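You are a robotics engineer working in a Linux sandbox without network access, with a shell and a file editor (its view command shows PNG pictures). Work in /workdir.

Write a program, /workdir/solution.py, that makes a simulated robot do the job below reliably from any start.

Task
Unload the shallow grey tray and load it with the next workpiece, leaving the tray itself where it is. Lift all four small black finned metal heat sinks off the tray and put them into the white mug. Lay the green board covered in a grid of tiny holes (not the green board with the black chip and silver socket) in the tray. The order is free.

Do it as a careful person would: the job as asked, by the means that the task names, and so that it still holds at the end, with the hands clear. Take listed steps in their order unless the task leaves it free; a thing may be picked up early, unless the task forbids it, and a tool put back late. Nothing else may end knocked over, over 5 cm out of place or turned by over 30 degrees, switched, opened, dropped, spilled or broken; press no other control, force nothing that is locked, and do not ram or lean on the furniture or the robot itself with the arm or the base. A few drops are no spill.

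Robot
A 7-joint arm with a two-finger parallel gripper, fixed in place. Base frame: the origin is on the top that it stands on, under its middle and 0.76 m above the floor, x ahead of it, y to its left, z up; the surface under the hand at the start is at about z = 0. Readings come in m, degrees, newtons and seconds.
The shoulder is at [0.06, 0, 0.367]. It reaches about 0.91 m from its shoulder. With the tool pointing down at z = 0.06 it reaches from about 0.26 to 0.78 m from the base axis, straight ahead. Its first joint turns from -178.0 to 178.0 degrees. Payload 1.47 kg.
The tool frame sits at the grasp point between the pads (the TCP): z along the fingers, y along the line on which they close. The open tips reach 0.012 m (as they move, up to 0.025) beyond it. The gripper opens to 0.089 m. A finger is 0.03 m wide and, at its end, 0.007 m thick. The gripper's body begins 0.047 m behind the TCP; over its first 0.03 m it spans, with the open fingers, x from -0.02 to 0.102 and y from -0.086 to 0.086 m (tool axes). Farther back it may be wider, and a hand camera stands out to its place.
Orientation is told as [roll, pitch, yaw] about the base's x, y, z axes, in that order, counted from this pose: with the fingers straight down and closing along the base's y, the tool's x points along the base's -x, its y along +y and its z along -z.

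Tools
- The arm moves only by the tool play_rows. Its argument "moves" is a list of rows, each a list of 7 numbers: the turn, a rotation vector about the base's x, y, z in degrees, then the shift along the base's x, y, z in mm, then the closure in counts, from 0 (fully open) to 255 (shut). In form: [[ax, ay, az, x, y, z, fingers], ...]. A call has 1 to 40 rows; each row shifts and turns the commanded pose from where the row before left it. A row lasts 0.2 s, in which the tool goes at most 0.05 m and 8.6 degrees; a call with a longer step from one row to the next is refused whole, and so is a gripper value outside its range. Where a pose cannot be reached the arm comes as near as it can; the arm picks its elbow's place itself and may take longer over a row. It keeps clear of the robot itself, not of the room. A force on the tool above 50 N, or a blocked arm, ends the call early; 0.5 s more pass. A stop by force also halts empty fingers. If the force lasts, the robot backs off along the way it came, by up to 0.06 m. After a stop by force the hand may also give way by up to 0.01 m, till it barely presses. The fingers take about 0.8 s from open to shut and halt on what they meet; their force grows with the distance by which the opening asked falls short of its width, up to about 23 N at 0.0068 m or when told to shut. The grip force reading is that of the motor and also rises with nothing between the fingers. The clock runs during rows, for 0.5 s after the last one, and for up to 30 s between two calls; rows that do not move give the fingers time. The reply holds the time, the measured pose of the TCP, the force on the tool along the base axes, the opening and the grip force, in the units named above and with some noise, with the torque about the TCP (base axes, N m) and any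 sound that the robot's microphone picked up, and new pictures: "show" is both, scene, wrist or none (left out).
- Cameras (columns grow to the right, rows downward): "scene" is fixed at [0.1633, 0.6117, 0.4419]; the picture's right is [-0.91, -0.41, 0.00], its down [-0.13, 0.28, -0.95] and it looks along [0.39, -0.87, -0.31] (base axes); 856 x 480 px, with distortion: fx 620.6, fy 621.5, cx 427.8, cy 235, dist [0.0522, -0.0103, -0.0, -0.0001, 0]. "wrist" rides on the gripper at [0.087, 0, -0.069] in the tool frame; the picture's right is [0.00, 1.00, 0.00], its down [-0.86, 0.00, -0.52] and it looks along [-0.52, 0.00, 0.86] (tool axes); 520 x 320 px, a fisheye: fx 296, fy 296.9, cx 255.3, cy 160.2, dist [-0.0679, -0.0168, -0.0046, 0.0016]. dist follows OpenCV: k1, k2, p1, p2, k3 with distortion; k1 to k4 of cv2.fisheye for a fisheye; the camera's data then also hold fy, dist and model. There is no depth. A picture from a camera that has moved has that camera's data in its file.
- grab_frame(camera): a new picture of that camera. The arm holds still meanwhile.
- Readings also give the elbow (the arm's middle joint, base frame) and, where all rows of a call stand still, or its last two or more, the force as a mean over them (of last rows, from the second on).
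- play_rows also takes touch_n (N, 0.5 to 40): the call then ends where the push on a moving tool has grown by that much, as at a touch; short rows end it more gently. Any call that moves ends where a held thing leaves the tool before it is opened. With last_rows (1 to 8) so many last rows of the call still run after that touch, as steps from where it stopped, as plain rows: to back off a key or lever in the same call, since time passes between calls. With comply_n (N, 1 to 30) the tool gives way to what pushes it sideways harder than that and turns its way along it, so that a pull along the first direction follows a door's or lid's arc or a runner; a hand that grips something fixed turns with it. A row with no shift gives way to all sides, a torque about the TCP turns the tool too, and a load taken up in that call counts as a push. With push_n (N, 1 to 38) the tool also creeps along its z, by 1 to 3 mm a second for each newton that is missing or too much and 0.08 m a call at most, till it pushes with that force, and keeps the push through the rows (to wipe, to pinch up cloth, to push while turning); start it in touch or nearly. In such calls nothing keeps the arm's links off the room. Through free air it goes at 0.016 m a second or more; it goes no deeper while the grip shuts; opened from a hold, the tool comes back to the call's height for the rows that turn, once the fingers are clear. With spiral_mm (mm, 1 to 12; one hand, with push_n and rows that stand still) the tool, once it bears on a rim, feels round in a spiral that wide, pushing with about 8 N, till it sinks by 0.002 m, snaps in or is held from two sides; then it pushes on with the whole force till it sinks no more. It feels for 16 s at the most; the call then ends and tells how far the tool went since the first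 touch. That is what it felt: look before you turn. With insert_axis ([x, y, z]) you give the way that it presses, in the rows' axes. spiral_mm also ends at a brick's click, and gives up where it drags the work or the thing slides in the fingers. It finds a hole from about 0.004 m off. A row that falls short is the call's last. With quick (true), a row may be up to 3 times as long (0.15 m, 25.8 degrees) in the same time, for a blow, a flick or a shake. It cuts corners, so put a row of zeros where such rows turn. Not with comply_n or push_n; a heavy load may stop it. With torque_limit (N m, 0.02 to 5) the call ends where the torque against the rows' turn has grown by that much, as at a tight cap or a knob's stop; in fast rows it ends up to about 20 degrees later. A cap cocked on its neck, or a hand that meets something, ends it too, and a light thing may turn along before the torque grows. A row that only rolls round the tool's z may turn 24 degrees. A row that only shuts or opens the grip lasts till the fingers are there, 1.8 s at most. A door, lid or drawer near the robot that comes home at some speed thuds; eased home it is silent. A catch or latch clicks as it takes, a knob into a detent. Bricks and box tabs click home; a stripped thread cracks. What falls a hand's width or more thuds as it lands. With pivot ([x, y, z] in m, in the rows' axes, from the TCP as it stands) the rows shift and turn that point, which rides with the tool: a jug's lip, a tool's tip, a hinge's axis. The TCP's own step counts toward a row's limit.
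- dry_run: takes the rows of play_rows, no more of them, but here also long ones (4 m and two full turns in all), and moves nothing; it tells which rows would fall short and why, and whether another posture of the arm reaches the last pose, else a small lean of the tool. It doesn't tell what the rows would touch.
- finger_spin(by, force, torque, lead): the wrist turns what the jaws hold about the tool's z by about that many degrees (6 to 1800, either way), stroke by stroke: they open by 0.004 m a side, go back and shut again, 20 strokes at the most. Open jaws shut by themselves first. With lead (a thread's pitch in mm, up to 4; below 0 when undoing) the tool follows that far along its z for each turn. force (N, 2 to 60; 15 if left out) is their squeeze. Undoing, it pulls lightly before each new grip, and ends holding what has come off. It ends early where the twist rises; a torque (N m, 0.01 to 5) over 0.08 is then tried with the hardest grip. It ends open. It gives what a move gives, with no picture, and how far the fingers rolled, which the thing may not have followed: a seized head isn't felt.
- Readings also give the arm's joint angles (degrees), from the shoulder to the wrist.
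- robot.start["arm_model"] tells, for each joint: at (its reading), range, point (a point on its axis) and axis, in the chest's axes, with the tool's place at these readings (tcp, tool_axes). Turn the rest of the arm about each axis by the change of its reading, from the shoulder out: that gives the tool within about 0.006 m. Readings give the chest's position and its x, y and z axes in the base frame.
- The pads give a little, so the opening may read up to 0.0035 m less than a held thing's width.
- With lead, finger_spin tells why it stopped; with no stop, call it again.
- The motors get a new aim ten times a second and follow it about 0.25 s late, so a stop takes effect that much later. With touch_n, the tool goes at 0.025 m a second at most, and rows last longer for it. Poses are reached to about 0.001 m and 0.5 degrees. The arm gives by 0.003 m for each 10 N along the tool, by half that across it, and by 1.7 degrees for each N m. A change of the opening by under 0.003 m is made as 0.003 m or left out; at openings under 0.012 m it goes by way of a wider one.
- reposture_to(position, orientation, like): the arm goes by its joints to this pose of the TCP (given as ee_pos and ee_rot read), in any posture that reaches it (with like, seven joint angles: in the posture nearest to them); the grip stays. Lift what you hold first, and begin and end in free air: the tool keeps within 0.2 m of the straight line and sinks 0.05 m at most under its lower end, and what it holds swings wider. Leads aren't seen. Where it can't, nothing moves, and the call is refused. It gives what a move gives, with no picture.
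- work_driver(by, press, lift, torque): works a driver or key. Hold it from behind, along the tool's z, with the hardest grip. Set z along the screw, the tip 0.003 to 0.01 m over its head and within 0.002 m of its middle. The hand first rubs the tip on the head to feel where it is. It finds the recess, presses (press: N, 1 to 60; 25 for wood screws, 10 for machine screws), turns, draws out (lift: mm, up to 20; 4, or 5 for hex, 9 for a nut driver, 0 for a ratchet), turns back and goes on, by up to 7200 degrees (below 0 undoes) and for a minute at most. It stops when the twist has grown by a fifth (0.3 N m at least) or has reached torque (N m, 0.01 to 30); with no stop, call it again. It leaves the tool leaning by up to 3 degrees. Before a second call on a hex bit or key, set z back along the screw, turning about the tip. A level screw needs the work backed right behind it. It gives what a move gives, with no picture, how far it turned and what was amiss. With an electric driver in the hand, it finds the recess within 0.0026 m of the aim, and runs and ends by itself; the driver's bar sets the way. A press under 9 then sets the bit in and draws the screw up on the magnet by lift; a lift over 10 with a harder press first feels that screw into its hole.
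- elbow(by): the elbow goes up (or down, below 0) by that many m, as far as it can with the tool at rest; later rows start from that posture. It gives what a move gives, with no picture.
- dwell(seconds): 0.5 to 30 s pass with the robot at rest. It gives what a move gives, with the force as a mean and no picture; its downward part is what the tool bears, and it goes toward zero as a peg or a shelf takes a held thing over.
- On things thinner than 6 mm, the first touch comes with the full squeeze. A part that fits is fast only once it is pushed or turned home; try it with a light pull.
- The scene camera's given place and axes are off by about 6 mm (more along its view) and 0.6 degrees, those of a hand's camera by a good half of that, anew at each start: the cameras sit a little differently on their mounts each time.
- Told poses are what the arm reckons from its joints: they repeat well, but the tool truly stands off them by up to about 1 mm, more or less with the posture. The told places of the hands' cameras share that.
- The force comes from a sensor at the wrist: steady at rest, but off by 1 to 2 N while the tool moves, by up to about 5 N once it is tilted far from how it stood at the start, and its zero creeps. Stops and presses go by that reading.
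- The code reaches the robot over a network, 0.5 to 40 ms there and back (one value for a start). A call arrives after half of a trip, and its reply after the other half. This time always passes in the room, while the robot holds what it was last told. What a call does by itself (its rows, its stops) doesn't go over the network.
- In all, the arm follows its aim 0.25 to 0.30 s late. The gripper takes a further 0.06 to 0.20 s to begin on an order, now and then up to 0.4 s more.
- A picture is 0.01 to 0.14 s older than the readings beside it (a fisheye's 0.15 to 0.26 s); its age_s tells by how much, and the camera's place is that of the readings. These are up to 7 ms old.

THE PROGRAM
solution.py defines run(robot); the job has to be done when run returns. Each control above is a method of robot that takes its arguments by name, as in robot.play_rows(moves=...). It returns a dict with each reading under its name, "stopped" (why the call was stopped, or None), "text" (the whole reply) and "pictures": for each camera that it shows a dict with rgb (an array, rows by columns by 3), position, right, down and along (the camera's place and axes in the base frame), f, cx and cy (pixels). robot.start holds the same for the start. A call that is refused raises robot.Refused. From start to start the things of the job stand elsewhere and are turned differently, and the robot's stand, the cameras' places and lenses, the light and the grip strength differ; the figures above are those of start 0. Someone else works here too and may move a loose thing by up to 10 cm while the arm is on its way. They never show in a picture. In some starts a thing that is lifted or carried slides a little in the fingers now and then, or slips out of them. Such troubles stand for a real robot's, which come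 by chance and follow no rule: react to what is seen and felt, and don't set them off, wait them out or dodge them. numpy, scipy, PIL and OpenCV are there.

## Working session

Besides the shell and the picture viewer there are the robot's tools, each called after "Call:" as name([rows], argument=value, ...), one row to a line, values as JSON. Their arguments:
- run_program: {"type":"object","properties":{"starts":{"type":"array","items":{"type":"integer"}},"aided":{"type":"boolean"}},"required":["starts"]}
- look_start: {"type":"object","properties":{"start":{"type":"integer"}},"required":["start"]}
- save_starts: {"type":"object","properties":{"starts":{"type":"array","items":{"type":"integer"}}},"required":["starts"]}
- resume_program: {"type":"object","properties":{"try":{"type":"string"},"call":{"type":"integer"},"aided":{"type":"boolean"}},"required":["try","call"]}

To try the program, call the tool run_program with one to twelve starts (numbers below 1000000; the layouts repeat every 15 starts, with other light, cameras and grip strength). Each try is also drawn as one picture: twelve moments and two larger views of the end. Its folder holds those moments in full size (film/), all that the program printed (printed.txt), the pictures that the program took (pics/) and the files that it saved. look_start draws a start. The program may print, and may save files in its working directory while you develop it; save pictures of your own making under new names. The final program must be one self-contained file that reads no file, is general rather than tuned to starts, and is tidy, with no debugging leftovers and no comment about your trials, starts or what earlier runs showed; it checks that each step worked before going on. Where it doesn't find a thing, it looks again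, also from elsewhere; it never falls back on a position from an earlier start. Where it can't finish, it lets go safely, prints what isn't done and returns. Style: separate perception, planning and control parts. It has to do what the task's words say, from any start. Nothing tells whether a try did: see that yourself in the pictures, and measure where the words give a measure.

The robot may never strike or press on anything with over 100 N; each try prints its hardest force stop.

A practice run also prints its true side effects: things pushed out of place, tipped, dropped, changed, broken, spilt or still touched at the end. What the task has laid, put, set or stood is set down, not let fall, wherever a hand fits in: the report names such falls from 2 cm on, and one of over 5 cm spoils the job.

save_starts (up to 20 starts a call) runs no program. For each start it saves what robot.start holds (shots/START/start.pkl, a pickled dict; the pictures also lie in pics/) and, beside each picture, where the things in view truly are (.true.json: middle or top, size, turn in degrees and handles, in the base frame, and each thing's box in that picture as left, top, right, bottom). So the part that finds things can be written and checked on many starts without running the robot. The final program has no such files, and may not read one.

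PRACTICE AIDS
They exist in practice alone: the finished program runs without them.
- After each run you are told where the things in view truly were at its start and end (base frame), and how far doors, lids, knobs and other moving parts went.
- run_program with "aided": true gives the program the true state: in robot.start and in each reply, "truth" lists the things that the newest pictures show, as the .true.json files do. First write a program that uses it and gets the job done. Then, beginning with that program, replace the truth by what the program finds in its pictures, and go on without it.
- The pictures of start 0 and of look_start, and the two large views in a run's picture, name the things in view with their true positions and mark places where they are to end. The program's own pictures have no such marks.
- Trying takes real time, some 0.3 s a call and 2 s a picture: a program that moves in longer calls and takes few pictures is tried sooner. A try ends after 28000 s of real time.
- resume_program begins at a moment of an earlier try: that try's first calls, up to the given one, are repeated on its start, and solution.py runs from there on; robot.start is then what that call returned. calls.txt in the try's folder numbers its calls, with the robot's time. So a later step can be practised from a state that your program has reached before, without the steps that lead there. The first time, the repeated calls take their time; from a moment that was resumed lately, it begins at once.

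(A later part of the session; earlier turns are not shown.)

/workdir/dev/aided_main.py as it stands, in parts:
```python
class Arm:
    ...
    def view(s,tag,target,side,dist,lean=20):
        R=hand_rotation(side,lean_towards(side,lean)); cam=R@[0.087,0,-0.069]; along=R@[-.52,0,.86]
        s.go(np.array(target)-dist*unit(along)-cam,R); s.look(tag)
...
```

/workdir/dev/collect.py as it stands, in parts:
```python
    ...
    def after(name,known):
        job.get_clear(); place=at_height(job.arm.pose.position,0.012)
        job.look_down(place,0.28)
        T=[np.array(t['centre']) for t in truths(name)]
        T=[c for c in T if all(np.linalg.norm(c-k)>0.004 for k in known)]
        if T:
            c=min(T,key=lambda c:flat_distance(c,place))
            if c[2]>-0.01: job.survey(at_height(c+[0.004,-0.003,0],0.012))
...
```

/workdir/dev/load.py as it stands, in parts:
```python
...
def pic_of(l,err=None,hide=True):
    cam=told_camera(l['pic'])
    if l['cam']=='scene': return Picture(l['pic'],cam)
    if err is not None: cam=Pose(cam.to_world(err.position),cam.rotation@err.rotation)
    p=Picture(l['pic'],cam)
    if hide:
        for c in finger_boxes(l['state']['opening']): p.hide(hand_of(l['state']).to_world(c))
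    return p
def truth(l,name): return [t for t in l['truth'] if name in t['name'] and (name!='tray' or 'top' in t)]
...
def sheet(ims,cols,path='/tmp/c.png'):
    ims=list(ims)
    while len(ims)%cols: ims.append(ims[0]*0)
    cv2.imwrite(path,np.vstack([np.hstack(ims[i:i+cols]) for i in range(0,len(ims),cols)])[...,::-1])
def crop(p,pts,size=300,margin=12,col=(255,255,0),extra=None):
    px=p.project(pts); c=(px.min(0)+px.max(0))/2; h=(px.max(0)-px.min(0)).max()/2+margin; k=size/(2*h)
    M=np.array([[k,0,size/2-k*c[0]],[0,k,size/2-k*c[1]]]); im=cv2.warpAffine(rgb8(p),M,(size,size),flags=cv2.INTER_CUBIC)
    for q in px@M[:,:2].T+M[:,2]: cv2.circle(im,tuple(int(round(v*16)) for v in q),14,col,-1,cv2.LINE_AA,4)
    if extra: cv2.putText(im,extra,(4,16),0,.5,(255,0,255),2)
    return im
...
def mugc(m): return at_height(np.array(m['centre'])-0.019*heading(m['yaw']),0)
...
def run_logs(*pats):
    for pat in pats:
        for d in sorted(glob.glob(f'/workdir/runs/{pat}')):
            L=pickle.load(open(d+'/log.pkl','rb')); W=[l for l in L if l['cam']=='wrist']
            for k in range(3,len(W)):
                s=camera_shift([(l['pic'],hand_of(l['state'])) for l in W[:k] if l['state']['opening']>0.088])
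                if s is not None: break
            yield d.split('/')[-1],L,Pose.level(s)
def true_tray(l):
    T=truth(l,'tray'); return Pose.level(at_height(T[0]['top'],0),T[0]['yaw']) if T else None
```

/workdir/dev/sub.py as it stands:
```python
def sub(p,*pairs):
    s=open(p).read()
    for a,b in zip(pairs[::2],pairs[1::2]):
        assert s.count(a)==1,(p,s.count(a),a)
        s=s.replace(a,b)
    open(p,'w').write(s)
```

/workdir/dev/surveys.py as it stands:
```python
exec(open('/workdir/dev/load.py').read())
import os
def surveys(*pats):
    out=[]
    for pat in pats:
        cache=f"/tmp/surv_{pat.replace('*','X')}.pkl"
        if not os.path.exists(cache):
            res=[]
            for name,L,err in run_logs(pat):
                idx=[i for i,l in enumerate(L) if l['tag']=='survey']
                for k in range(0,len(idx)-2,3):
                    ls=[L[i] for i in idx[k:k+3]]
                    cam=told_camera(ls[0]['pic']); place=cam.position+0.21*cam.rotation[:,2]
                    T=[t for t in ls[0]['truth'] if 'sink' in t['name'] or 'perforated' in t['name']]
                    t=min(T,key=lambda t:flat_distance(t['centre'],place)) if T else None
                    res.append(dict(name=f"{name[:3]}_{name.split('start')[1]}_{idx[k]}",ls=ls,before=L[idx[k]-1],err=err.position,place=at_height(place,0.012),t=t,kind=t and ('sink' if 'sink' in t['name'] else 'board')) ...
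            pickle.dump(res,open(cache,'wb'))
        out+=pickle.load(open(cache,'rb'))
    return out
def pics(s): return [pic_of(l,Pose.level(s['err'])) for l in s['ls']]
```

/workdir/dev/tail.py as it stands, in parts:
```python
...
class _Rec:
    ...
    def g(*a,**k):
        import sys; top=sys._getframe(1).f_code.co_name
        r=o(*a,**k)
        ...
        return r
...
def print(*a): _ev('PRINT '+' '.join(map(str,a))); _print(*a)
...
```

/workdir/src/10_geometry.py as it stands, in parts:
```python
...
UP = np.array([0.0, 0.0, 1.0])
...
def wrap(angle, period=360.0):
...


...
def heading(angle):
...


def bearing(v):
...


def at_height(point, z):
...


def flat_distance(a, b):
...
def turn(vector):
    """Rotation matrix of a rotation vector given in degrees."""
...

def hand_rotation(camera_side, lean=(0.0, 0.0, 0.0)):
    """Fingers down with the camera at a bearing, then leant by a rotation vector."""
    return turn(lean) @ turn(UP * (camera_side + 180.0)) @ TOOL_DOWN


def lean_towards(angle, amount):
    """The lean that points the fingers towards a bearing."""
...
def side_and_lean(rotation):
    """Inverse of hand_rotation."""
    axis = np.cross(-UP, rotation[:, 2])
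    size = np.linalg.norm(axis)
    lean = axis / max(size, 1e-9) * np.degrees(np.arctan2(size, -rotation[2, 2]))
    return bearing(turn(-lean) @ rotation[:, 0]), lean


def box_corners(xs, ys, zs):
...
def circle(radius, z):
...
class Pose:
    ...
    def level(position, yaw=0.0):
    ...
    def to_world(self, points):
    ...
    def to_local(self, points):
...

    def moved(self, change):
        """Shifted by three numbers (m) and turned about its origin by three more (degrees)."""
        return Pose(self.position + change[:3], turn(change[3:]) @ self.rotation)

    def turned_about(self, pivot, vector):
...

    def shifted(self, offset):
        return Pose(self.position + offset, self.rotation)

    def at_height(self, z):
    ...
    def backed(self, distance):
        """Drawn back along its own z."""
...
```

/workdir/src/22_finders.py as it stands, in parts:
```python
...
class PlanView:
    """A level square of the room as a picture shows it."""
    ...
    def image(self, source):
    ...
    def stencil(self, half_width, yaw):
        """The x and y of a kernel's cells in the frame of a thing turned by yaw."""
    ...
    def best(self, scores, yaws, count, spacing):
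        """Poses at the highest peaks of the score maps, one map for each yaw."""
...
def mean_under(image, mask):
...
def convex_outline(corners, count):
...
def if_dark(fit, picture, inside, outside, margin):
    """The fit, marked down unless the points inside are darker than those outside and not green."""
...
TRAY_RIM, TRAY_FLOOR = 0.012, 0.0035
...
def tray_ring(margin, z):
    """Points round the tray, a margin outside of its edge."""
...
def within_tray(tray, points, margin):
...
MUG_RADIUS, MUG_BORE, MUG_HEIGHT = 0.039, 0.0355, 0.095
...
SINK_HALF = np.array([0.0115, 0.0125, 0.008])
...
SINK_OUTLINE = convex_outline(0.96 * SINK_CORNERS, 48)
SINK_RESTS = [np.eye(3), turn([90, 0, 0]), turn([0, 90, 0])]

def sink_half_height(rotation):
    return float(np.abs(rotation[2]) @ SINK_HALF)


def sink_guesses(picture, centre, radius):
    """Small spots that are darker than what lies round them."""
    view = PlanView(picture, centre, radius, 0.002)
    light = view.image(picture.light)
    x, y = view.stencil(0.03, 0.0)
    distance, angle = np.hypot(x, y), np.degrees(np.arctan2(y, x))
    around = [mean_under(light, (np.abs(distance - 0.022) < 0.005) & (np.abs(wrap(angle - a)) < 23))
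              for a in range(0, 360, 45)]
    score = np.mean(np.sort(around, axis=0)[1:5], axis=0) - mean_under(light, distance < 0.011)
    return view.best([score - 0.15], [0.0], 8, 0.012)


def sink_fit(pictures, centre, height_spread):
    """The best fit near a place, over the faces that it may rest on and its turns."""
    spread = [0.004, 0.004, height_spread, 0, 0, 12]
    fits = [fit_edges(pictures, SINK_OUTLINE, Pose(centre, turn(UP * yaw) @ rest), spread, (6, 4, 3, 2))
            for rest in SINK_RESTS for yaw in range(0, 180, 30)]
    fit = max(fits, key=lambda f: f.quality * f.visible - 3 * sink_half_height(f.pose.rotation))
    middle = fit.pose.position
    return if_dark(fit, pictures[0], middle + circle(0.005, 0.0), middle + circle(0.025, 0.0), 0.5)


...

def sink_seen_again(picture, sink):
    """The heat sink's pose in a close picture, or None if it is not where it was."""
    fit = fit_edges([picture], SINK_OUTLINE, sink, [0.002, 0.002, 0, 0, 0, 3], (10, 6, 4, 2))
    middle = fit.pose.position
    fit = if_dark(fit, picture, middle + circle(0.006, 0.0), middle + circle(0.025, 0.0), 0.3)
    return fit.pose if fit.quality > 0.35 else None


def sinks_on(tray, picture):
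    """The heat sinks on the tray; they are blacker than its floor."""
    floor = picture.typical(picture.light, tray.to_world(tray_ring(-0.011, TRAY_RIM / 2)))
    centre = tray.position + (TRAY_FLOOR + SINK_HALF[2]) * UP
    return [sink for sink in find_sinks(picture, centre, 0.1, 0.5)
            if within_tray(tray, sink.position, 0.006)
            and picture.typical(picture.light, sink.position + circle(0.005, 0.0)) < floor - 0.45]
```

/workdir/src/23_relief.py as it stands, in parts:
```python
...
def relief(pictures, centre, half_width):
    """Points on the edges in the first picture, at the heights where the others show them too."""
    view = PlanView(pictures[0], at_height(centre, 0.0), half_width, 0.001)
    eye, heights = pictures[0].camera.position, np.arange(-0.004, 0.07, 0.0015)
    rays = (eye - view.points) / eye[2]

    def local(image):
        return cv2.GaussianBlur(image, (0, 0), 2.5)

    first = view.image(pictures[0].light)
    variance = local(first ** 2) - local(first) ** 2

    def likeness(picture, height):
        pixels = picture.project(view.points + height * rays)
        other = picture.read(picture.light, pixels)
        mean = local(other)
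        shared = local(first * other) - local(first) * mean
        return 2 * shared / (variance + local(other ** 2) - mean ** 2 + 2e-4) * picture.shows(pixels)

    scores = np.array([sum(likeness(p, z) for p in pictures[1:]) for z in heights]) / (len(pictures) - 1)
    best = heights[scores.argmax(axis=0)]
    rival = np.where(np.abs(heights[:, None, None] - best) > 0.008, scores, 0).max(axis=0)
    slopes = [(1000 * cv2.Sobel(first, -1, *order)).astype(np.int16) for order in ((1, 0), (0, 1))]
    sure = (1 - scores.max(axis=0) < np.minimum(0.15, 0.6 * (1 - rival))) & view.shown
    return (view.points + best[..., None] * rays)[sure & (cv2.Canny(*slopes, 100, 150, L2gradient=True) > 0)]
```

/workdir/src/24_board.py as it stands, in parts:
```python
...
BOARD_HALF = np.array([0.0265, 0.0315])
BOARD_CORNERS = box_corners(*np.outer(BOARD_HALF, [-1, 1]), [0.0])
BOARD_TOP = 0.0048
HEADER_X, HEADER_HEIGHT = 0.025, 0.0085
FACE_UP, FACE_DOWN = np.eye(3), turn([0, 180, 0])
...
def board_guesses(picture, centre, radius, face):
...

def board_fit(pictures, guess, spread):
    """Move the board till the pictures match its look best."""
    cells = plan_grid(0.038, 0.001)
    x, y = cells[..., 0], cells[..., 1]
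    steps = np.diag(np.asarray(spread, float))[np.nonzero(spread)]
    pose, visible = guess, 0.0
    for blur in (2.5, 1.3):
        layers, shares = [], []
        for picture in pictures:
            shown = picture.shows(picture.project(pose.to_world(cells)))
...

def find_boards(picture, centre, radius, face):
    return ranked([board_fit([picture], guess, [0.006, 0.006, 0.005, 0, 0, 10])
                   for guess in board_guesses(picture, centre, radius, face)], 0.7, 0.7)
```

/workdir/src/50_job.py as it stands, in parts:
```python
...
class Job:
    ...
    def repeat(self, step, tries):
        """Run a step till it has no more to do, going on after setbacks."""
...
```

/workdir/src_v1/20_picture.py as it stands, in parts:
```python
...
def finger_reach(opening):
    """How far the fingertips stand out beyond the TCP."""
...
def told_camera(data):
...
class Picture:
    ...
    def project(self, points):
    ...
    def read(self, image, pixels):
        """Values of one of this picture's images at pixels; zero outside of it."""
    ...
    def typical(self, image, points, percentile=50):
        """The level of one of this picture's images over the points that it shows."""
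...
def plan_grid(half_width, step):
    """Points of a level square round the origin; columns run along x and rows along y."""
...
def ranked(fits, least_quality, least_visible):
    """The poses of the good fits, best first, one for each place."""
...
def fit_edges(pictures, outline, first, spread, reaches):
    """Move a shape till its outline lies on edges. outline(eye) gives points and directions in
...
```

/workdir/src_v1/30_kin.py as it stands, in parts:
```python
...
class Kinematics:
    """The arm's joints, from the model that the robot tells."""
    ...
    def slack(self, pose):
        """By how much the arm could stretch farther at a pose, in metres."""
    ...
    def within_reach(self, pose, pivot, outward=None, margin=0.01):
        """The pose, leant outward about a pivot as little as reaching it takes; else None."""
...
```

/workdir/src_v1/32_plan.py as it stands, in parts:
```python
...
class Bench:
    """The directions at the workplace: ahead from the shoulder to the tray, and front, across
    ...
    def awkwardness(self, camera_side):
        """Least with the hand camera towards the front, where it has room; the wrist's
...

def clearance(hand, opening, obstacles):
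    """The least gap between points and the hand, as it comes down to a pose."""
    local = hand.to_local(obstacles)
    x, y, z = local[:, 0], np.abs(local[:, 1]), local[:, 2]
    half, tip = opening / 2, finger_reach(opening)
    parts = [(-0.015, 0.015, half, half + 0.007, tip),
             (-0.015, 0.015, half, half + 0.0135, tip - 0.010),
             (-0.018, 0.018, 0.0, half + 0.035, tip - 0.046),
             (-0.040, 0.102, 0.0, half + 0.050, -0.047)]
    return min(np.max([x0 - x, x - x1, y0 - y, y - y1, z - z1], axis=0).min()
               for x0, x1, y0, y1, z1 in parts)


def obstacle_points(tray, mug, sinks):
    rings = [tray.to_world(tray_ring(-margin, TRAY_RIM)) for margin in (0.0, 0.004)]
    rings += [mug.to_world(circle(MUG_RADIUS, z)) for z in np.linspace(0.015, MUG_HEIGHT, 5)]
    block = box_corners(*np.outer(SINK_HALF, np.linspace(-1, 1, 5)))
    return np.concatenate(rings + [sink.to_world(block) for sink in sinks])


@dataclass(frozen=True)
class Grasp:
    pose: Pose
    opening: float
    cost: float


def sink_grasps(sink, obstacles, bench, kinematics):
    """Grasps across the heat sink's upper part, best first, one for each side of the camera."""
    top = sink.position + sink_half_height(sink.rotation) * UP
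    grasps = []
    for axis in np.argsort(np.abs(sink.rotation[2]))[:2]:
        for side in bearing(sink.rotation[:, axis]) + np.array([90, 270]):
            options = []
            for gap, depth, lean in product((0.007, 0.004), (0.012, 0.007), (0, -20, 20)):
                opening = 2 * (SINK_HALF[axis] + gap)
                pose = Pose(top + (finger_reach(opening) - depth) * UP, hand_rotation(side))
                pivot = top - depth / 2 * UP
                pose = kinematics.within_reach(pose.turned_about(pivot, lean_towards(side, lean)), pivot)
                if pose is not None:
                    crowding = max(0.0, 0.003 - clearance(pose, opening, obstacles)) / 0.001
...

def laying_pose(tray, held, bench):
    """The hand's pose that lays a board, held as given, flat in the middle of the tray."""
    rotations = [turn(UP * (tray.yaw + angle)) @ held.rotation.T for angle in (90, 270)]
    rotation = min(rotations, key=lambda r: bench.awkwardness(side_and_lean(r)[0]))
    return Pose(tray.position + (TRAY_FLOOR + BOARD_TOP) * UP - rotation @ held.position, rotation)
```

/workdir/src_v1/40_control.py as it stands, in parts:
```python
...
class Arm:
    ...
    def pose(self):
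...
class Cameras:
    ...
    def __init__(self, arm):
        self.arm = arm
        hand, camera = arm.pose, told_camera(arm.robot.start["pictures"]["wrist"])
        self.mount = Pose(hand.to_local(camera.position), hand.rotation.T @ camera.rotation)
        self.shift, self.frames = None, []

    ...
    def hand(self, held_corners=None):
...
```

```bash
cd /workdir && cat > /tmp/b.py <<'E'
exec(open('dev/surveys.py').read())
from multiprocessing import Pool
S=[s for s in surveys('013_start*') if s['kind']=='board']
def rough(p,pose):
    im=p.read(p.light,p.project(pose.to_world(plan_grid(0.022,0.001)*[1,1.2,1])))
    return np.std(im-cv2.GaussianBlur(im,(0,0),3))
def one(s):
    P=pics(s); W=pic_of(s['before'],Pose.level(s['err'])); c=np.array(s['t']['centre']); txt=s['name'][4:].ljust(6)+f" t{s['t']['tilt']:<3}"
    cam=W.camera; wide=at_height(cam.position+0.28*cam.rotation[:,2],0.012)
    for p,ctr,r,tag in ((W,wide,0.26,'w'),(P[0],s['place'],0.12,'c')):
        F=[board_fit([p],g,[0.006,0.006,0.005,0,0,10]) for g in board_guesses(p,ctr,r,FACE_DOWN)]
        F=[f for f in F if f.visible>0.7 and f.quality>0.6]
        txt+=f' |{tag} '
        G=[f for f in F if flat_distance(f.pose.position,c)<0.02 and s['t']['tilt']>90]; B=[f for f in F if not any(f is g for g in G)]
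        for f in G: txt+=f" [q{f.quality:.2f} r{rough(p,f.pose):.3f} d{flat_distance(f.pose.position,c)*1000:.0f} y{wrap(f.pose.yaw-s['t']['yaw'],180):.0f}]"
        if B: f=min(B,key=lambda f:rough(p,f.pose)); txt+=f" FP q{f.quality:.2f} r{rough(p,f.pose):.3f}"
    F=[board_fit([P[0]],g,[0.006,0.006,0.005,0,0,10]) for g in board_guesses(P[0],s['place'],0.12,FACE_UP)]
    B=[f for f in F if f.visible>0.7 and (flat_distance(f.pose.position,c)>0.02 or s['t']['tilt']>90)]
    f=board_fit(P,max(B,key=lambda f:f.quality).pose,[0.006,0.006,0.008,6,6,10]); txt+=f" | upFP3 {f.quality:.2f}"
    return txt
with Pool(2) as pool: print('\n'.join(pool.map(one,S)))
E
OMP_NUM_THREADS=1 python /tmp/b.py
```

```text
0_22   t0   |w  FP q0.78 r0.138 |c  FP q0.69 r0.274 | upFP3 0.60
0_29   t10  |w  FP q0.68 r0.117 |c  FP q0.63 r0.314 | upFP3 0.00
1_22   t0   |w  |c  FP q0.64 r0.325 | upFP3 0.58
1_29   t180 |w  [q0.69 r0.042 d12 y88] [q0.67 r0.068 d10 y-3] FP q0.83 r0.136 |c  [q0.69 r0.067 d12 y88] [q0.68 r0.067 d10 y-2] FP q0.82 r0.158 | upFP3 0.57
10_20  t0   |w  FP q0.61 r0.018 |c  FP q0.65 r0.256 | upFP3 0.62
10_28  t24  |w  FP q0.85 r0.128 |c  FP q0.82 r0.159 | upFP3 0.61
15_26  t0   |w  FP q0.73 r0.237 |c  FP q0.70 r0.233 | upFP3 0.61
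15_33  t9   |w  FP q0.78 r0.086 |c  FP q0.78 r0.117 | upFP3 0.56
15_40  t1   |w  FP q0.79 r0.081 |c  FP q0.77 r0.123 | upFP3 0.50
15_49  t10  |w  FP q0.69 r0.122 |c  FP q0.65 r0.163 | upFP3 0.53
2_22   t0   |w  FP q0.68 r0.016 |c  FP q0.62 r0.254 | upFP3 0.63
2_29   t2   |w  FP q0.81 r0.129 |c  FP q0.82 r0.147 | upFP3 0.00
2_36   t8   |w  FP q0.81 r0.130 |c  FP q0.81 r0.160 | upFP3 0.54
2_43   t0   |w  FP q0.84 r0.114 |c  FP q0.62 r0.305 | upFP3 0.55
3_27   t0   |w  FP q0.82 r0.108 |c  FP q0.64 r0.245 | upFP3 0.59
3_34   t173 |w  [q0.89 r0.148 d2 y0] [q0.82 r0.156 d10 y-89] FP q0.85 r0.096 |c  [q0.81 r0.037 d1 y0] [q0.84 r0.026 d18 y-89] FP q0.79 r0.136 | upFP3 0.49
4_23   t0   |w  FP q0.86 r0.125 |c  FP q0.66 r0.197 | upFP3 0.62
4_30   t2   |w  FP q0.79 r0.124 |c  FP q0.79 r0.136 | upFP3 0.57
4_37   t1   |w  FP q0.85 r0.095 |c  FP q0.79 r0.129 | upFP3 0.55
5_23   t0   |w  FP q0.65 r0.228 |c  FP q0.63 r0.248 | upFP3 0.64
5_30   t8   |w  FP q0.79 r0.120 |c  FP q0.80 r0.133 | upFP3 0.53
5_37   t0   |w  FP q0.84 r0.097 |c  FP q0.85 r0.126 | upFP3 0.57
6_21   t0   |w  |c  FP q0.66 r0.259 | upFP3 0.64
6_28   t9   |w  FP q0.79 r0.111 |c  FP q0.80 r0.133 | upFP3 0.54
6_35   t1   |w  FP q0.70 r0.193 |c  FP q0.77 r0.144 | upFP3 0.56
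6_42   t1   |w  FP q0.78 r0.125 |c  FP q0.75 r0.152 | upFP3 0.54
7_25   t0   |w  FP q0.71 r0.193 |c  FP q0.64 r0.281 | upFP3 0.40
7_32   t180 |w  [q0.70 r0.012 d15 y-90] [q0.82 r0.012 d6 y-1] FP q0.86 r0.121 |c  [q0.84 r0.033 d1 y-2] [q0.72 r0.045 d15 y86] | upFP3 0.57
8_25   t0   |w  |c  FP q0.65 r0.210 | upFP3 0.64
8_32   t1   |w  FP q0.83 r0.093 |c  FP q0.79 r0.145 | upFP3 0.53
9_23   t0   |w  FP q0.86 r0.118 |c  FP q0.62 r0.282 | upFP3 0.62
9_30   t1   |w  FP q0.84 r0.118 |c  FP q0.65 r0.296 | upFP3 0.54
```

```bash
cd /workdir && cat > /tmp/b.py <<'E'
exec(open('dev/surveys.py').read())
from multiprocessing import Pool
S=[s for s in surveys('013_start*') if s['kind']=='board']
OUT=convex_outline(BOARD_CORNERS*[1.015,1.015,1],80)
def feats(p,pose):
    ins=pose.to_world(plan_grid(0.022,0.001)); im=p.read(p.light,p.project(ins))
    return np.std(im-cv2.GaussianBlur(im,(0,0),3)), p.typical(p.green,ins,75)-np.median(p.green)
def rep(p,ctr,r,t,P=None):
    c=np.array(t['centre']); txt=''
    F=[fit_edges([p],OUT,g,[0.008,0.008,0.005,0,0,10],(12,8,5,3,2)) for g in board_guesses(p,ctr,r,FACE_DOWN)]
    F=[f for f in F if f.visible>0.7 and f.quality>0.4]
    G=[f for f in F if flat_distance(f.pose.position,c)<0.02 and t['tilt']>90]; B=[f for f in F if not any(f is g for g in G)]
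    for f in G:
        txt+=" [q%.2f r%.3f g%.2f"%(f.quality,*feats(p,f.pose))+f" d{flat_distance(f.pose.position,c)*1000:.0f} y{wrap(f.pose.yaw-t['yaw'],180):.0f}]"
        if P: f=fit_edges(P,OUT,f.pose,[0.006,0.006,0.008,6,6,10],(8,5,3,2)); txt+=f"3v q{f.quality:.2f} e{np.round(1000*(f.pose.to_world([0,0,0.0034])-c))} t{np.degrees(np.arccos(f.pose.rotation[2,2])):.0f}"
    for f in B:
        a,b=feats(p,f.pose)
        if a<0.09 and b>0.02: txt+=f" FP q{f.quality:.2f} r{a:.3f} g{b:.2f}"
    return txt
def one(s):
    P=pics(s); W=pic_of(s['before'],Pose.level(s['err']))
    cam=W.camera; wide=at_height(cam.position+0.28*cam.rotation[:,2],0.012)
    a,b=rep(W,wide,0.26,s['t']),rep(P[0],s['place'],0.12,s['t'],P)
    return (s['name'][4:].ljust(6)+f" t{s['t']['tilt']:<3} w{a} | c{b}") if a or b or s['t']['tilt']>90 else None
with Pool(2) as pool: print('\n'.join(filter(None,pool.map(one,S))))
for pat,idx in (('012_start0',[41,43]),('012_start7',[98,99])):
    for name,L,err in run_logs(pat):
        for i in idx:
            W=pic_of(L[i],err); cam=W.camera; print(name,i,rep(W,at_height(cam.position+0.3*cam.rotation[:,2],0.012),0.26,truth(L[i],'perforated')[0]))
E
OMP_NUM_THREADS=1 python /tmp/b.py
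```

```text
0_22   t0   w FP q0.47 r0.069 g0.04 FP q0.42 r0.061 g0.04 | c
1_29   t180 w [q0.59 r0.020 g0.24 d11 y87] [q0.64 r0.020 g0.20 d4 y0] | c [q0.65 r0.023 g0.31 d11 y88]3v q0.49 e[10. -4. -8.] t174
2_22   t0   w FP q0.54 r0.015 g0.06 FP q0.50 r0.015 g0.06 | c
2_43   t0   w | c FP q0.47 r0.027 g0.06
3_34   t173 w FP q0.41 r0.054 g0.03 | c [q0.88 r0.035 g0.31 d2 y1]3v q0.90 e[ 0. -0.  0.] t173 [q0.57 r0.025 g0.33 d12 y-89]3v q0.64 e[ 2. -7. -9.] t166
5_37   t0   w FP q0.49 r0.061 g0.04 FP q0.46 r0.065 g0.04 | c
7_32   t180 w [q0.53 r0.038 g0.07 d7 y90] [q0.84 r0.011 g0.07 d1 y-1] | c [q0.70 r0.033 g0.36 d1 y-1]3v q0.84 e[-1.  0.  0.] t178 [q0.50 r0.079 g0.36 d12 y89]3v q0.49 e[ 6.  8. 14.] t170
9_30   t1   w FP q0.53 r0.074 g0.04 FP q0.45 r0.080 g0.04 | c
012_start0 41  [q0.41 r0.011 g0.12 d9 y0] [q0.64 r0.007 g0.11 d5 y-90]
012_start0 43  [q0.66 r0.007 g0.10 d8 y-90] [q0.49 r0.009 g0.10 d7 y2]
012_start7 98  [q0.68 r0.013 g0.10 d1 y-1]
012_start7 99  [q0.55 r0.013 g0.10 d1 y-1]
```

```bash
cd /workdir && python - <<'E'
exec(open('dev/sub.py').read())
sub('src/10_geometry.py','''def hand_rotation(''','''def turn_between(a, b):
    """The least rotation vector that turns one direction into another."""
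    axis = np.cross(a, b)
    size = np.linalg.norm(axis)
    return axis / max(size, 1e-9) * np.degrees(np.arctan2(size, np.dot(a, b)))


def hand_rotation(''',
'''    axis = np.cross(-UP, rotation[:, 2])
    size = np.linalg.norm(axis)
    lean = axis / max(size, 1e-9) * np.degrees(np.arctan2(size, -rotation[2, 2]))
''','''    lean = turn_between(-UP, rotation[:, 2])
''',
'''    def shifted(self, offset):''','''    def squared(self, direction, limit):
        """With its nearest axis turned onto a direction, if that is within a limit."""
        cosines = direction @ self.rotation
        nearest = np.abs(cosines).argmax()
        vector = turn_between(np.sign(cosines[nearest]) * self.rotation[:, nearest], direction)
        return self.turned_about(self.position, vector) if np.linalg.norm(vector) < limit else self

    def shifted(self, offset):''')

s=open('src/22_finders.py').read()
a=s.index('def sink_half_height'); b=s.index('def sink_guesses'); c=s.index('def sink_fit'); d=s.index('def sink_seen_again'); e=s.index('def sinks_on')
s=s[:a]+'''def sink_extent(sink, direction):
    """How far the heat sink reaches from its middle in a direction."""
    return float(np.abs(direction @ sink.rotation) @ SINK_HALF)


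def brightness_at(picture, place):
    return picture.typical(picture.light, place + circle(0.005, 0.0))


'''+s[b:c]+'''def sink_fit(pictures, centres, spread):
    """The best fit near some places, over the faces that it may rest on and its turns."""
    guesses = [Pose(centre, turn(UP * yaw) @ rest)
               for centre, rest, yaw in product(centres, SINK_RESTS, range(0, 180, 30))]
    fits = [fit_edges(pictures, SINK_OUTLINE, guess, spread, (6, 4, 3, 2)) for guess in guesses]
    fit = max(fits, key=lambda f: f.quality * f.visible - 3 * sink_extent(f.pose, UP))
    middle = fit.pose.position
    return if_dark(fit, pictures[0], middle + circle(0.005, 0.0), middle + circle(0.025, 0.0), 0.5)


'''+s[d:e]+'''def black_on(tray, picture, place):
    """Whether something blacker than the tray's floor lies in it at a place."""
    floor = picture.typical(picture.light, tray.to_world(tray_ring(-0.011, TRAY_RIM / 2)), 60)
    return within_tray(tray, place, 0.006) and brightness_at(picture, place) < floor - 0.45


def sinks_on(tray, picture):
    """The heat sinks that lie flat in the tray."""
    centre = tray.position + (TRAY_FLOOR + SINK_HALF[2]) * UP
    fits = [sink_fit([picture], [guess.position], [0.004, 0.004, 0, 0, 0, 12])
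            for guess in sink_guesses(picture, centre, 0.1)]
    return [sink for sink in ranked(fits, 0.5, 0.9) if black_on(tray, picture, sink.position)]


def loose_sink_fits(pictures, centre):
    """Fits of heat sinks at any height and lean near a place, from several pictures."""
    eye, fits = pictures[0].camera.position, []
    for spot in [centre] + [guess.position for guess in sink_guesses(pictures[0], centre, 0.11)]:
        centres = [spot + (eye - spot) * (z - spot[2]) / (eye - spot)[2] for z in (0.012, 0.028)]
        fits.append(sink_fit(pictures, centres, [0.005, 0.005, 0.006, 7, 7, 12]))
    return [fit for fit in fits if brightness_at(pictures[0], fit.pose.position) < -1.7]


def darkened_places(before, after, centre, radius):
    """Where something small and dark has turned up between two pictures from one place."""
    old, new = (PlanView(picture, centre, radius, 0.002) for picture in (before, after))
    change = (old.image(before.light) - new.image(after.light)) * (old.shown & new.shown)
    score = mean_under(change, np.hypot(*new.stencil(0.01, 0.0)) < 0.008)
    return [peak.position for peak in new.best([score - 0.6], [0.0], 3, 0.02)]


'''
open('src/22_finders.py','w').write(s)

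sub('src/24_board.py','def board_fit(pictures, guess, spread):\n    """Move the board till the pictures match its look best."""','def face_fit(pictures, guess, spread):\n    """Move a board that lies face up till the pictures match its look best."""',
'BOARD_TOP = 0.0048','BOARD_OUTLINE = convex_outline(1.015 * BOARD_CORNERS, 80)\nBOARD_TOP = 0.0048')
s=open('src/24_board.py').read()
s=s[:s.index('def find_boards')]+'''def back_fit(pictures, guess, spread):
    """Fit the outline of a board that lies face down; it must be plain and green inside."""
    fit, picture = fit_edges(pictures, BOARD_OUTLINE, guess, spread, (12, 8, 5, 3, 2)), pictures[0]
    inside = fit.pose.to_world(plan_grid(0.022, 0.001))
    light = picture.read(picture.light, picture.project(inside))
    plain = np.std(light - cv2.GaussianBlur(light, (0, 0), 3)) < 0.05
    green = picture.typical(picture.green, inside, 75) > np.median(picture.green) + 0.065
    return replace(fit, quality=(0.4 + 0.6 * fit.quality) * (plain and green))


def board_fit(pictures, guess):
    """From several pictures, the board's lean is found too."""
    lean = 5 * (len(pictures) > 1)
    fit = face_fit if guess.rotation[2, 2] > 0 else back_fit
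    return fit(pictures, guess, [0.006, 0.006, 0.005, lean, lean, 10])


def find_boards(picture, centre, radius, least_quality):
    return ranked([board_fit([picture], guess) for face in (FACE_UP, FACE_DOWN)
                   for guess in board_guesses(picture, centre, radius, face)], least_quality, 0.7)


'''
open('src/24_board.py','w').write(s)

sub('src/23_relief.py','''    return (view.points + best[..., None] * rays)[sure & (cv2.Canny(*slopes, 100, 150, L2gradient=True) > 0)]''',
'''    edges = cv2.Canny(*slopes, 100, 150, L2gradient=True) > 0
    return (view.points + best[..., None] * rays)[sure & edges & (best > 0.004)]''')

s=open('src/32_plan.py').read()
s=s[:s.index('def clearance')]+'''def clearance(hand, opening, obstacles):
    """The gap between points and the hand as it comes down to a pose, a few strays left aside."""
    local = hand.to_local(obstacles)
    x, y, z = local[:, 0], np.abs(local[:, 1]), local[:, 2]
    half, tip = opening / 2, finger_reach(opening)
    parts = [(-0.015, 0.015, half, half + 0.007, tip),
             (-0.015, 0.015, half, half + 0.0135, tip - 0.010),
             (-0.018, 0.018, 0.0, half + 0.035, tip - 0.046),
             (-0.040, 0.102, 0.0, half + 0.050, -0.047)]
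    gaps = np.min([np.max([x0 - x, x - x1, y0 - y, y - y1, z - z1], axis=0)
                   for x0, x1, y0, y1, z1 in parts], axis=0)
    return np.partition(gaps, 3)[3]


def obstacle_points(tray, mug, sinks):
    rings = [tray.to_world(tray_ring(-margin, TRAY_RIM)) for margin in (0.0, 0.004)]
    rings += [mug.to_world(circle(MUG_RADIUS, z)) for z in np.linspace(0.015, MUG_HEIGHT, 9)]
    block = box_corners(*np.outer(SINK_HALF, np.linspace(-1, 1, 5)))
    return np.concatenate(rings + [sink.to_world(block) for sink in sinks])


def outside_of(pose, half_size, points):
    return points[np.any(np.abs(pose.to_local(points)) > half_size, axis=1)]


@dataclass(frozen=True)
class Grasp:
    """widths bound the opening at which the fingers hold the thing; held is its pose in them."""
    pose: Pose
    opening: float
    widths: tuple
    cost: float
    held: Pose


def sink_grasps(sink, obstacles, bench, kinematics):
    """Grasps across the heat sink's upper part; those at the front of the bench come first."""
    *level_axes, upright_axis = np.argsort(np.abs(sink.rotation[2]))
    top = sink.position + SINK_HALF[upright_axis] * UP
    for axis, end, askew in product(level_axes, (90, 270), (0, -22, 22)):
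        side = bearing(sink.rotation[:, axis]) + end + askew
        closing = heading(side + 90)
        mismatch = np.degrees(np.arccos(min(1.0, abs(closing @ sink.rotation[:, axis]))))
        for gap, depth, lean in product((0.007, 0.004), (0.012, 0.007), (0, -22, 22)):
            opening = 2 * (sink_extent(sink, closing) + gap)
            pose = Pose(top + (finger_reach(opening) - depth) * UP, hand_rotation(side))
            pivot = top - depth / 2 * UP
            pose = kinematics.within_reach(pose.turned_about(pivot, lean_towards(side, lean)), pivot)
            if pose is not None:
                crowding = max(0.0, 0.003 - clearance(pose, opening, obstacles)) / 0.001
                cost = (crowding + bench.awkwardness(side) + abs(lean) / 20 + mismatch / 12
                        - 60 * (gap + depth) - 5 * top @ heading(bench.front))
                yield Grasp(pose, opening, (0.012, 0.035), cost, sink.seen_from(pose))


def board_grasps(board, obstacles, bench, kinematics):
    """Face up, the board is pinched by a pin header, a little askew, so that the closing pads
    swing it towards the front, out from under what lies behind it. Face down, it is taken by
    its ends."""
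    offsets = (0.0, -0.014, 0.014, -0.027, 0.027)
    if board.rotation[2, 2] > 0:
        holds = [(x, y, HEADER_HEIGHT) for x, y in product((-HEADER_X, HEADER_X), offsets)]
        width, widths, along_axis = 0.002, (0.0012, 0.006), 1
    else:
        board = Pose(board.position, board.rotation @ FACE_DOWN)
        holds = [(x, 0.0, 0.0) for x in offsets]
        width, widths, along_axis = 2 * BOARD_HALF[1], (0.055, 0.07), 0
    opening, down, depth = width + 0.012, -board.rotation[:, 2], finger_reach(width) - 0.0075
    for hold, end in product(np.array(holds), (-1, 1)):
        top = board.to_world(hold)
        twist = 5 * along_axis * np.sign(np.cross(top - board.position, heading(bench.front))[2])
        along = turn(twist * down) @ (end * board.rotation[:, along_axis])
        upright = Pose(top, np.array([along, np.cross(down, along), down]).T).backed(depth)
        outward = bearing(top - kinematics.shoulder)
        askew = wrap(board.yaw - outward, 180)
        pose = kinematics.within_reach(upright, top, outward + askew * (abs(askew) < 30), 0.008)
        if pose is not None:
            crowding = max(0.0, 0.002 - clearance(pose, opening, obstacles)) / 0.001
            uneven = width * abs(pose.rotation[:, 1] @ down) / 0.004
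            cost = (crowding + uneven + bench.awkwardness(bearing(along))
                    + abs(hold[along_axis]) / 0.015 - 10 * kinematics.slack(upright))
            rotation = board.seen_from(pose).squared(np.array([0, 1, 0]), 45).rotation
            yield Grasp(pose, opening, widths, cost, Pose(depth * UP - rotation @ hold, rotation))


def way_out(board, obstacles, bench):
    """A short shift after which the board can go straight up past what overhangs it."""
    liked = 0.007 * heading(bench.front) + 0.002 * UP
    shifts = [liked] + [distance * heading(angle) + rise * UP for distance, angle, rise in product(
        (0.007, 0.015, 0.03, 0.045), range(0, 360, 30), (0.002, 0.008))]

    def hits(shift, headroom):
        moved = board.shifted(shift)
        above = obstacles[:, 2] - moved.position[2]
        within = np.all(np.abs(moved.to_local(obstacles)[:, :2]) < BOARD_HALF + 0.002, axis=1)
        return np.sum(within & (above > -BOARD_TOP) & (above < headroom))

    return min(shifts, key=lambda shift: hits(shift / 2, HEADER_HEIGHT) + hits(shift, np.inf)
               + 800 * np.linalg.norm(shift - liked))


'''+s[s.index('def laying_pose'):]
open('src/32_plan.py','w').write(s)
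sub('src/10_geometry.py','''    def moved(self, change):''','''    def seen_from(self, frame):
        return Pose(frame.to_local(self.position), frame.rotation.T @ self.rotation)

    def moved(self, change):''')
sub('src/40_control.py','''        hand, camera = arm.pose, told_camera(arm.robot.start["pictures"]["wrist"])
        self.mount = Pose(hand.to_local(camera.position), hand.rotation.T @ camera.rotation)
''','''        self.mount = told_camera(arm.robot.start["pictures"]["wrist"]).seen_from(arm.pose)
''')
E
cat > /tmp/g.py <<'E'
exec(open('dev/surveys.py').read())
from multiprocessing import Pool
S=[s for s in surveys('013_start*') if s['kind']=='board']
def ctx(s):
    st=s['name'].split('_')[1]; start=pickle.load(open(f'shots/{st}/start.pkl','rb')); K=Kinematics(start); L=pickle.load(open(f"runs/{s['name'][:3]}_start{st}/log.pkl",'rb'))
    k=int(s['name'].split('_')[2]); tr=[true_tray(l) for l in L[:k+3] if true_tray(l)][-1]; mug=Pose.level(mugc([m for l in L for m in truth(l,'mug')][0]))
    return K,tr,mug,Bench(K.shoulder,tr.position,np.array(start['pictures']['scene']['position']))
def one(s):
    P=pics(s); K,tr,mug,B=ctx(s); t0=time.time()
    bs=ranked([board_fit(P,b) for p in P for b in find_boards(p,s['place'],0.1,0.5)[:2]],0.67,0.6)
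    txt=s['name'][4:].ljust(6)+f" t{s['t']['tilt']:<3}"
    if not bs: return txt+' none',None
    b=bs[0].squared(UP,8); R=outside_of(b,np.r_[BOARD_HALF+0.003,0.013],relief(P,b.position,0.1)); O=np.r_[obstacle_points(tr,mug,[]),R]
    G=sorted(board_grasps(b,O,B,K),key=lambda g:g.cost); g=G[0]; w=way_out(b,O,B)
    txt+=f" e{np.round(1000*(b.to_world([0,0,0.0018 if b.rotation[2,2]>0 else 0.0034])-s['t']['centre'])).astype(int)} c{g.cost:.1f},{G[1].cost:.1f} cl{1000*clearance(g.pose,g.opening,O):.0f} held{np.round(1000*g.held.position).astype(int)} side{wrap(side_and_lean(g.pose.rotation)[0]-B.ahead):.0f} out{np.round(1000*w@turn(UP*B.ahead)).astype(int)} {time.time()-t0:.0f}s"
    p=P[0]; tip=finger_reach(g.opening); pts=np.r_[[[x,sg*(g.opening/2+y),tip] for x in np.linspace(-.015,.015,8) for y in (0,0.007) for sg in (1,-1)]]
    return txt,crop(p,np.r_[g.pose.to_world(pts),b.to_world(BOARD_CORNERS)],size=210,margin=30,extra=s['name'][4:])
if __name__=='__main__':
    with Pool(2) as pool: R=pool.map(one,S)
    print('\n'.join(r[0] for r in R)); sheet([r[1] for r,s in zip(R,S) if r[1] is not None and (s['t']['centre'][2]!=0.013 or s['name'][4:] in('15_49','0_22','1_22','2_22','4_23'))],6)
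E
OMP_NUM_THREADS=1 python /tmp/g.py
```

```text
0_22   t0   e[ 1 -2  0] c0.4,1.3 cl3 held[ 0 25 26] side105 out[-6  3  8] 5s
0_29   t10  e[2 0 4] c-3.0,-2.1 cl4 held[  0 -25  26] side95 out[-4  6  8] 5s
1_22   t0   e[ 4 -1  7] c1.2,2.4 cl3 held[ 0 25 26] side99 out[-5  5  8] 5s
1_29   t180 e[10 -5 -7] c7.9,8.9 cl-6 held[ 0  0 13] side92 out[-7 -1  8] 4s
10_20  t0   e[ 0 -1  0] c3.9,4.6 cl1 held[-14  25  26] side105 out[-4  6  8] 5s
10_28  t24  e[ 2 -1  4] c-3.1,-2.1 cl19 held[  0 -25  26] side85 out[7 0 2] 5s
15_26  t0   e[ 0 -1 -3] c0.4,1.3 cl4 held[ 0 25 26] side105 out[0 7 2] 5s
15_33  t9   e[-1 -1 -1] c-1.0,-0.7 cl11 held[ 0 25 26] side112 out[-7  0  2] 5s
15_40  t1   e[-1  0 -2] c-0.8,-0.4 cl8 held[ 0 25 26] side110 out[-7  0  2] 5s
15_49  t10  e[-2  0  2] c-1.8,-1.1 cl1 held[ 0 25 26] side116 out[-4  6  8] 5s
2_22   t0   e[ 0 -1  0] c3.3,4.4 cl0 held[ 0 25 26] side105 out[-6  3  8] 5s
2_29   t2   e[0 1 1] c0.3,1.2 cl5 held[ 0 25 26] side102 out[0 7 8] 5s
2_36   t8   e[-1  1  0] c-0.4,0.5 cl10 held[  0 -25  26] side71 out[7 0 8] 5s
2_43   t0   e[0 0 2] c1.6,2.3 cl-0 held[-14  25  26] side81 out[3 6 8] 5s
3_27   t0   e[ 1 -1 -1] c1.1,2.1 cl2 held[ 0 25 26] side100 out[-1  7  8] 6s
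3_34   t173 e[0 0 0] c6.8,7.6 cl-4 held[-14   0  13] side-7 out[7 1 2] 4s
4_23   t0   e[0 2 0] c2.5,3.4 cl6 held[-14  25  26] side105 out[-6  3  8] 5s
4_30   t2   e[0 2 0] c0.6,1.5 cl4 held[14 25 26] side97 out[13 -7  8] 5s
4_37   t1   e[-1  2 -1] c-0.2,0.7 cl4 held[  0 -25  26] side98 out[6 4 8] 5s
5_23   t0   e[1 0 1] c1.6,2.9 cl2 held[ 0 25 26] side100 out[-5  5  8] 5s
5_30   t8   e[ 0 -1 -5] c0.4,1.3 cl4 held[14 25 26] side102 out[-7 -1  2] 5s
5_37   t0   e[-3 -2  1] c2.4,3.1 cl-1 held[-27 -25  26] side77 out[-1  7  8] 6s
6_21   t0   e[ 0 -1 -1] c2.5,2.6 cl5 held[-14  25  26] side105 out[-6  3  8] 5s
6_28   t9   e[-1  0 -2] c0.1,0.2 cl3 held[  0 -25  26] side89 out[-6 -4  8] 5s
6_35   t1   e[-1  0 -1] c-0.1,-0.0 cl4 held[  0 -25  26] side95 out[6 4 8] 5s
6_42   t1   e[-1 -1 -1] c-0.5,0.4 cl3 held[ 0 25 26] side104 out[ 6 -3  8] 5s
7_25   t0   e[ 0 -1  0] c3.0,3.7 cl0 held[ 0 25 26] side99 out[-5  5  8] 6s
7_32   t180 e[-1  0  0] c1.3,1.8 cl-0 held[ 0  0 13] side-30 out[2 7 8] 5s
8_25   t0   e[ 1 -1  0] c1.6,2.5 cl3 held[ 0 25 26] side105 out[-6  3  8] 5s
8_32   t1   e[ 0  0 -2] c-0.0,0.8 cl5 held[  0 -25  26] side110 out[6 4 8] 5s
9_23   t0   e[ 1 -1  0] c2.1,2.8 cl1 held[ 0 25 26] side99 out[-1  7  8] 6s
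9_30   t1   e[ 0 -1  0] c1.0,1.0 cl0 held[  0 -25  26] side88 out[7 1 8] 5s
```

View /tmp/c.png

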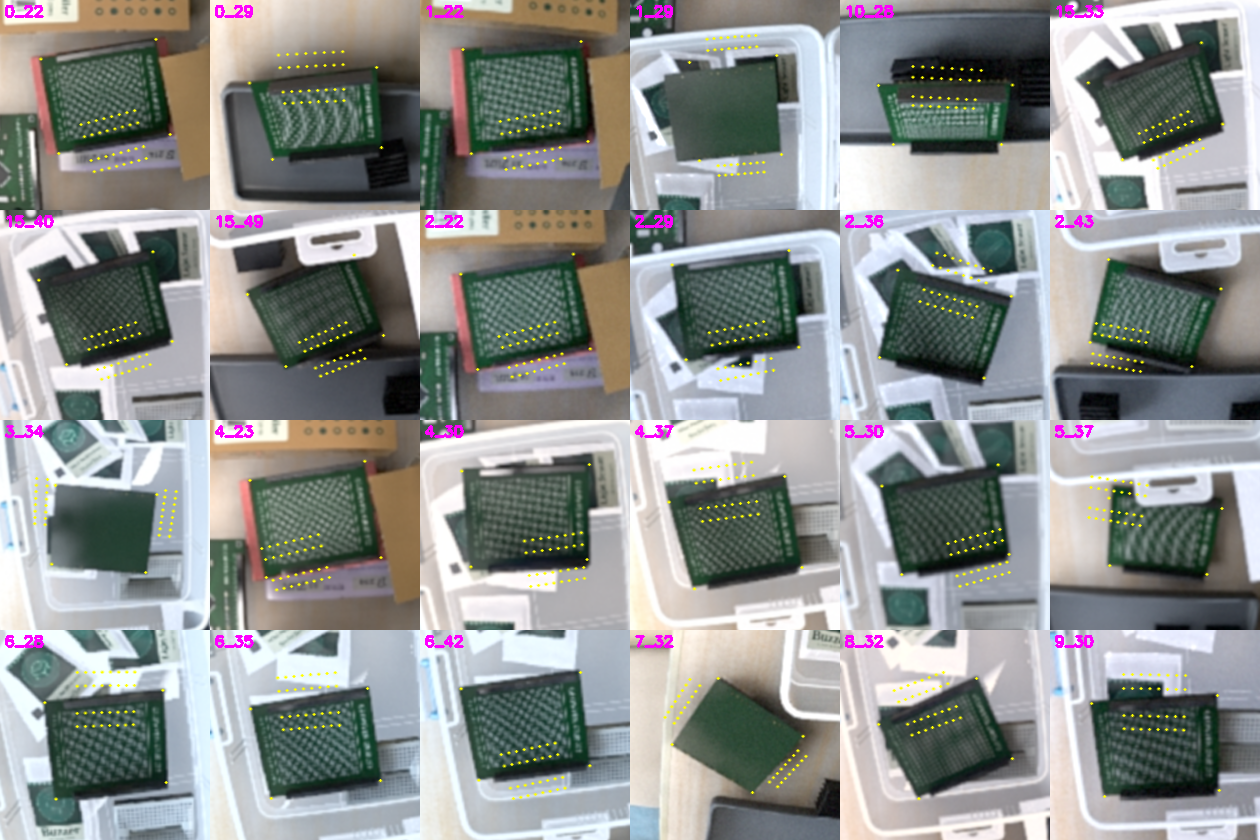

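```bash
cd /workdir && cat > /tmp/h.py <<'E'
exec(open('/tmp/g.py').read().split("def one(s)")[0])
for s in S:
    if s['name'][4:] not in ('10_20','2_22','4_23','6_21','7_25','0_22'): continue
    P=pics(s); K,tr,mug,B=ctx(s)
    b=ranked([board_fit(P,b) for b in find_boards(P[0],s['place'],0.1,0.5)[:1]],0.67,0.6)[0].squared(UP,8)
    R=outside_of(b,np.r_[BOARD_HALF+0.003,0.013],relief(P,b.position,0.1))
    g=min(board_grasps(b,obstacle_points(tr,mug,[]),B,K),key=lambda g:g.cost)
    gaps=np.array([clearance(g.pose,g.opening,np.repeat(r[None],4,0)) for r in R]); o=np.argsort(gaps)[[0,3,6,10]]
    Bf=Pose.level(b.position,B.ahead); loc=Bf.to_local(R); over=np.all(np.abs(b.to_local(R)[:,:2])<BOARD_HALF+0.002,axis=1)
    print(s['name'],'lean',np.linalg.norm(side_and_lean(g.pose.rotation)[1]).round(),(gaps[o]*1000).round(),'board frame',(loc[o]*1000).round().tolist(),'tool',(g.pose.to_local(R[o[1]])*1000).round(),'over',over.sum(),(loc[over][::6]*1000).round().tolist())
E
python /tmp/h.py
```

```text
013_0_22 lean 1.0 [ 3.  3.  4. 16.] board frame [[-25.0, 14.0, 18.0], [-25.0, 12.0, 18.0], [-25.0, 9.0, 16.0], [-12.0, -33.0, 16.0]] tool [16.  4.  8.] over 50 [[-12.0, -33.0, 16.0], [-7.0, -32.0, 15.0], [-2.0, -31.0, 15.0], [20.0, -30.0, 15.0], [6.0, -29.0, 15.0], [10.0, -29.0, 13.0], [14.0, -27.0, 15.0], [20.0, -27.0, 13.0], [-25.0, 13.0, 18.0]]
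013_10_20 lean 29.0 [-3. -2. -1.  0.] board frame [[-28.0, -18.0, 0.0], [-28.0, -19.0, 0.0], [-28.0, -19.0, 0.0], [-32.0, -4.0, -4.0]] tool [-13. -10.  22.] over 53 [[-7.0, -35.0, 17.0], [-12.0, -32.0, 17.0], [9.0, -32.0, 15.0], [-3.0, -30.0, 17.0], [2.0, -31.0, 15.0], [7.0, -30.0, 14.0], [10.0, -28.0, 15.0], [22.0, -27.0, 15.0], [18.0, -26.0, 15.0]]
013_2_22 lean 29.0 [-0.  0.  1.  1.] board frame [[-31.0, -6.0, -3.0], [-33.0, -3.0, -5.0], [-28.0, -22.0, 3.0], [-33.0, -5.0, -6.0]] tool [  4. -13.  25.] over 19 [[-13.0, -33.0, 15.0], [-7.0, -33.0, 13.0], [-2.0, -32.0, 13.0], [22.0, -27.0, 15.0]]
013_4_23 lean 29.0 [-2. -1.  0.  2.] board frame [[-28.0, -19.0, -2.0], [-29.0, -21.0, -3.0], [-28.0, -22.0, -3.0], [-26.0, -22.0, -2.0]] tool [-14. -13.  24.] over 15 [[-15.0, -33.0, 21.0], [-13.0, -31.0, 24.0], [-6.0, -32.0, 16.0]]
013_6_21 lean 29.0 [0. 1. 1. 3.] board frame [[-29.0, -17.0, -4.0], [-29.0, -22.0, -5.0], [-29.0, -20.0, -5.0], [-28.0, -25.0, -4.0]] tool [-15. -14.  26.] over 16 [[-9.0, -33.0, 16.0], [3.0, -31.0, 14.0], [22.0, -27.0, 16.0]]
013_7_25 lean 17.0 [-1.  0.  1.  3.] board frame [[-32.0, 0.0, -0.0], [-30.0, -2.0, 1.0], [-30.0, -19.0, -2.0], [-28.0, -21.0, -2.0]] tool [ 1. -7. 23.] over 70 [[-18.0, -34.0, 13.0], [-13.0, -31.0, 16.0], [-8.0, -34.0, 15.0], [-7.0, -30.0, 16.0], [-3.0, -30.0, 16.0], [2.0, -33.0, 16.0], [3.0, -29.0, 15.0], [7.0, -30.0, 15.0], [11.0, -29.0, 13.0], [15.0, -29.0, 13.0], [19.0, -31.0, 16.0], [21.0, -31.0, 16.0]]
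```

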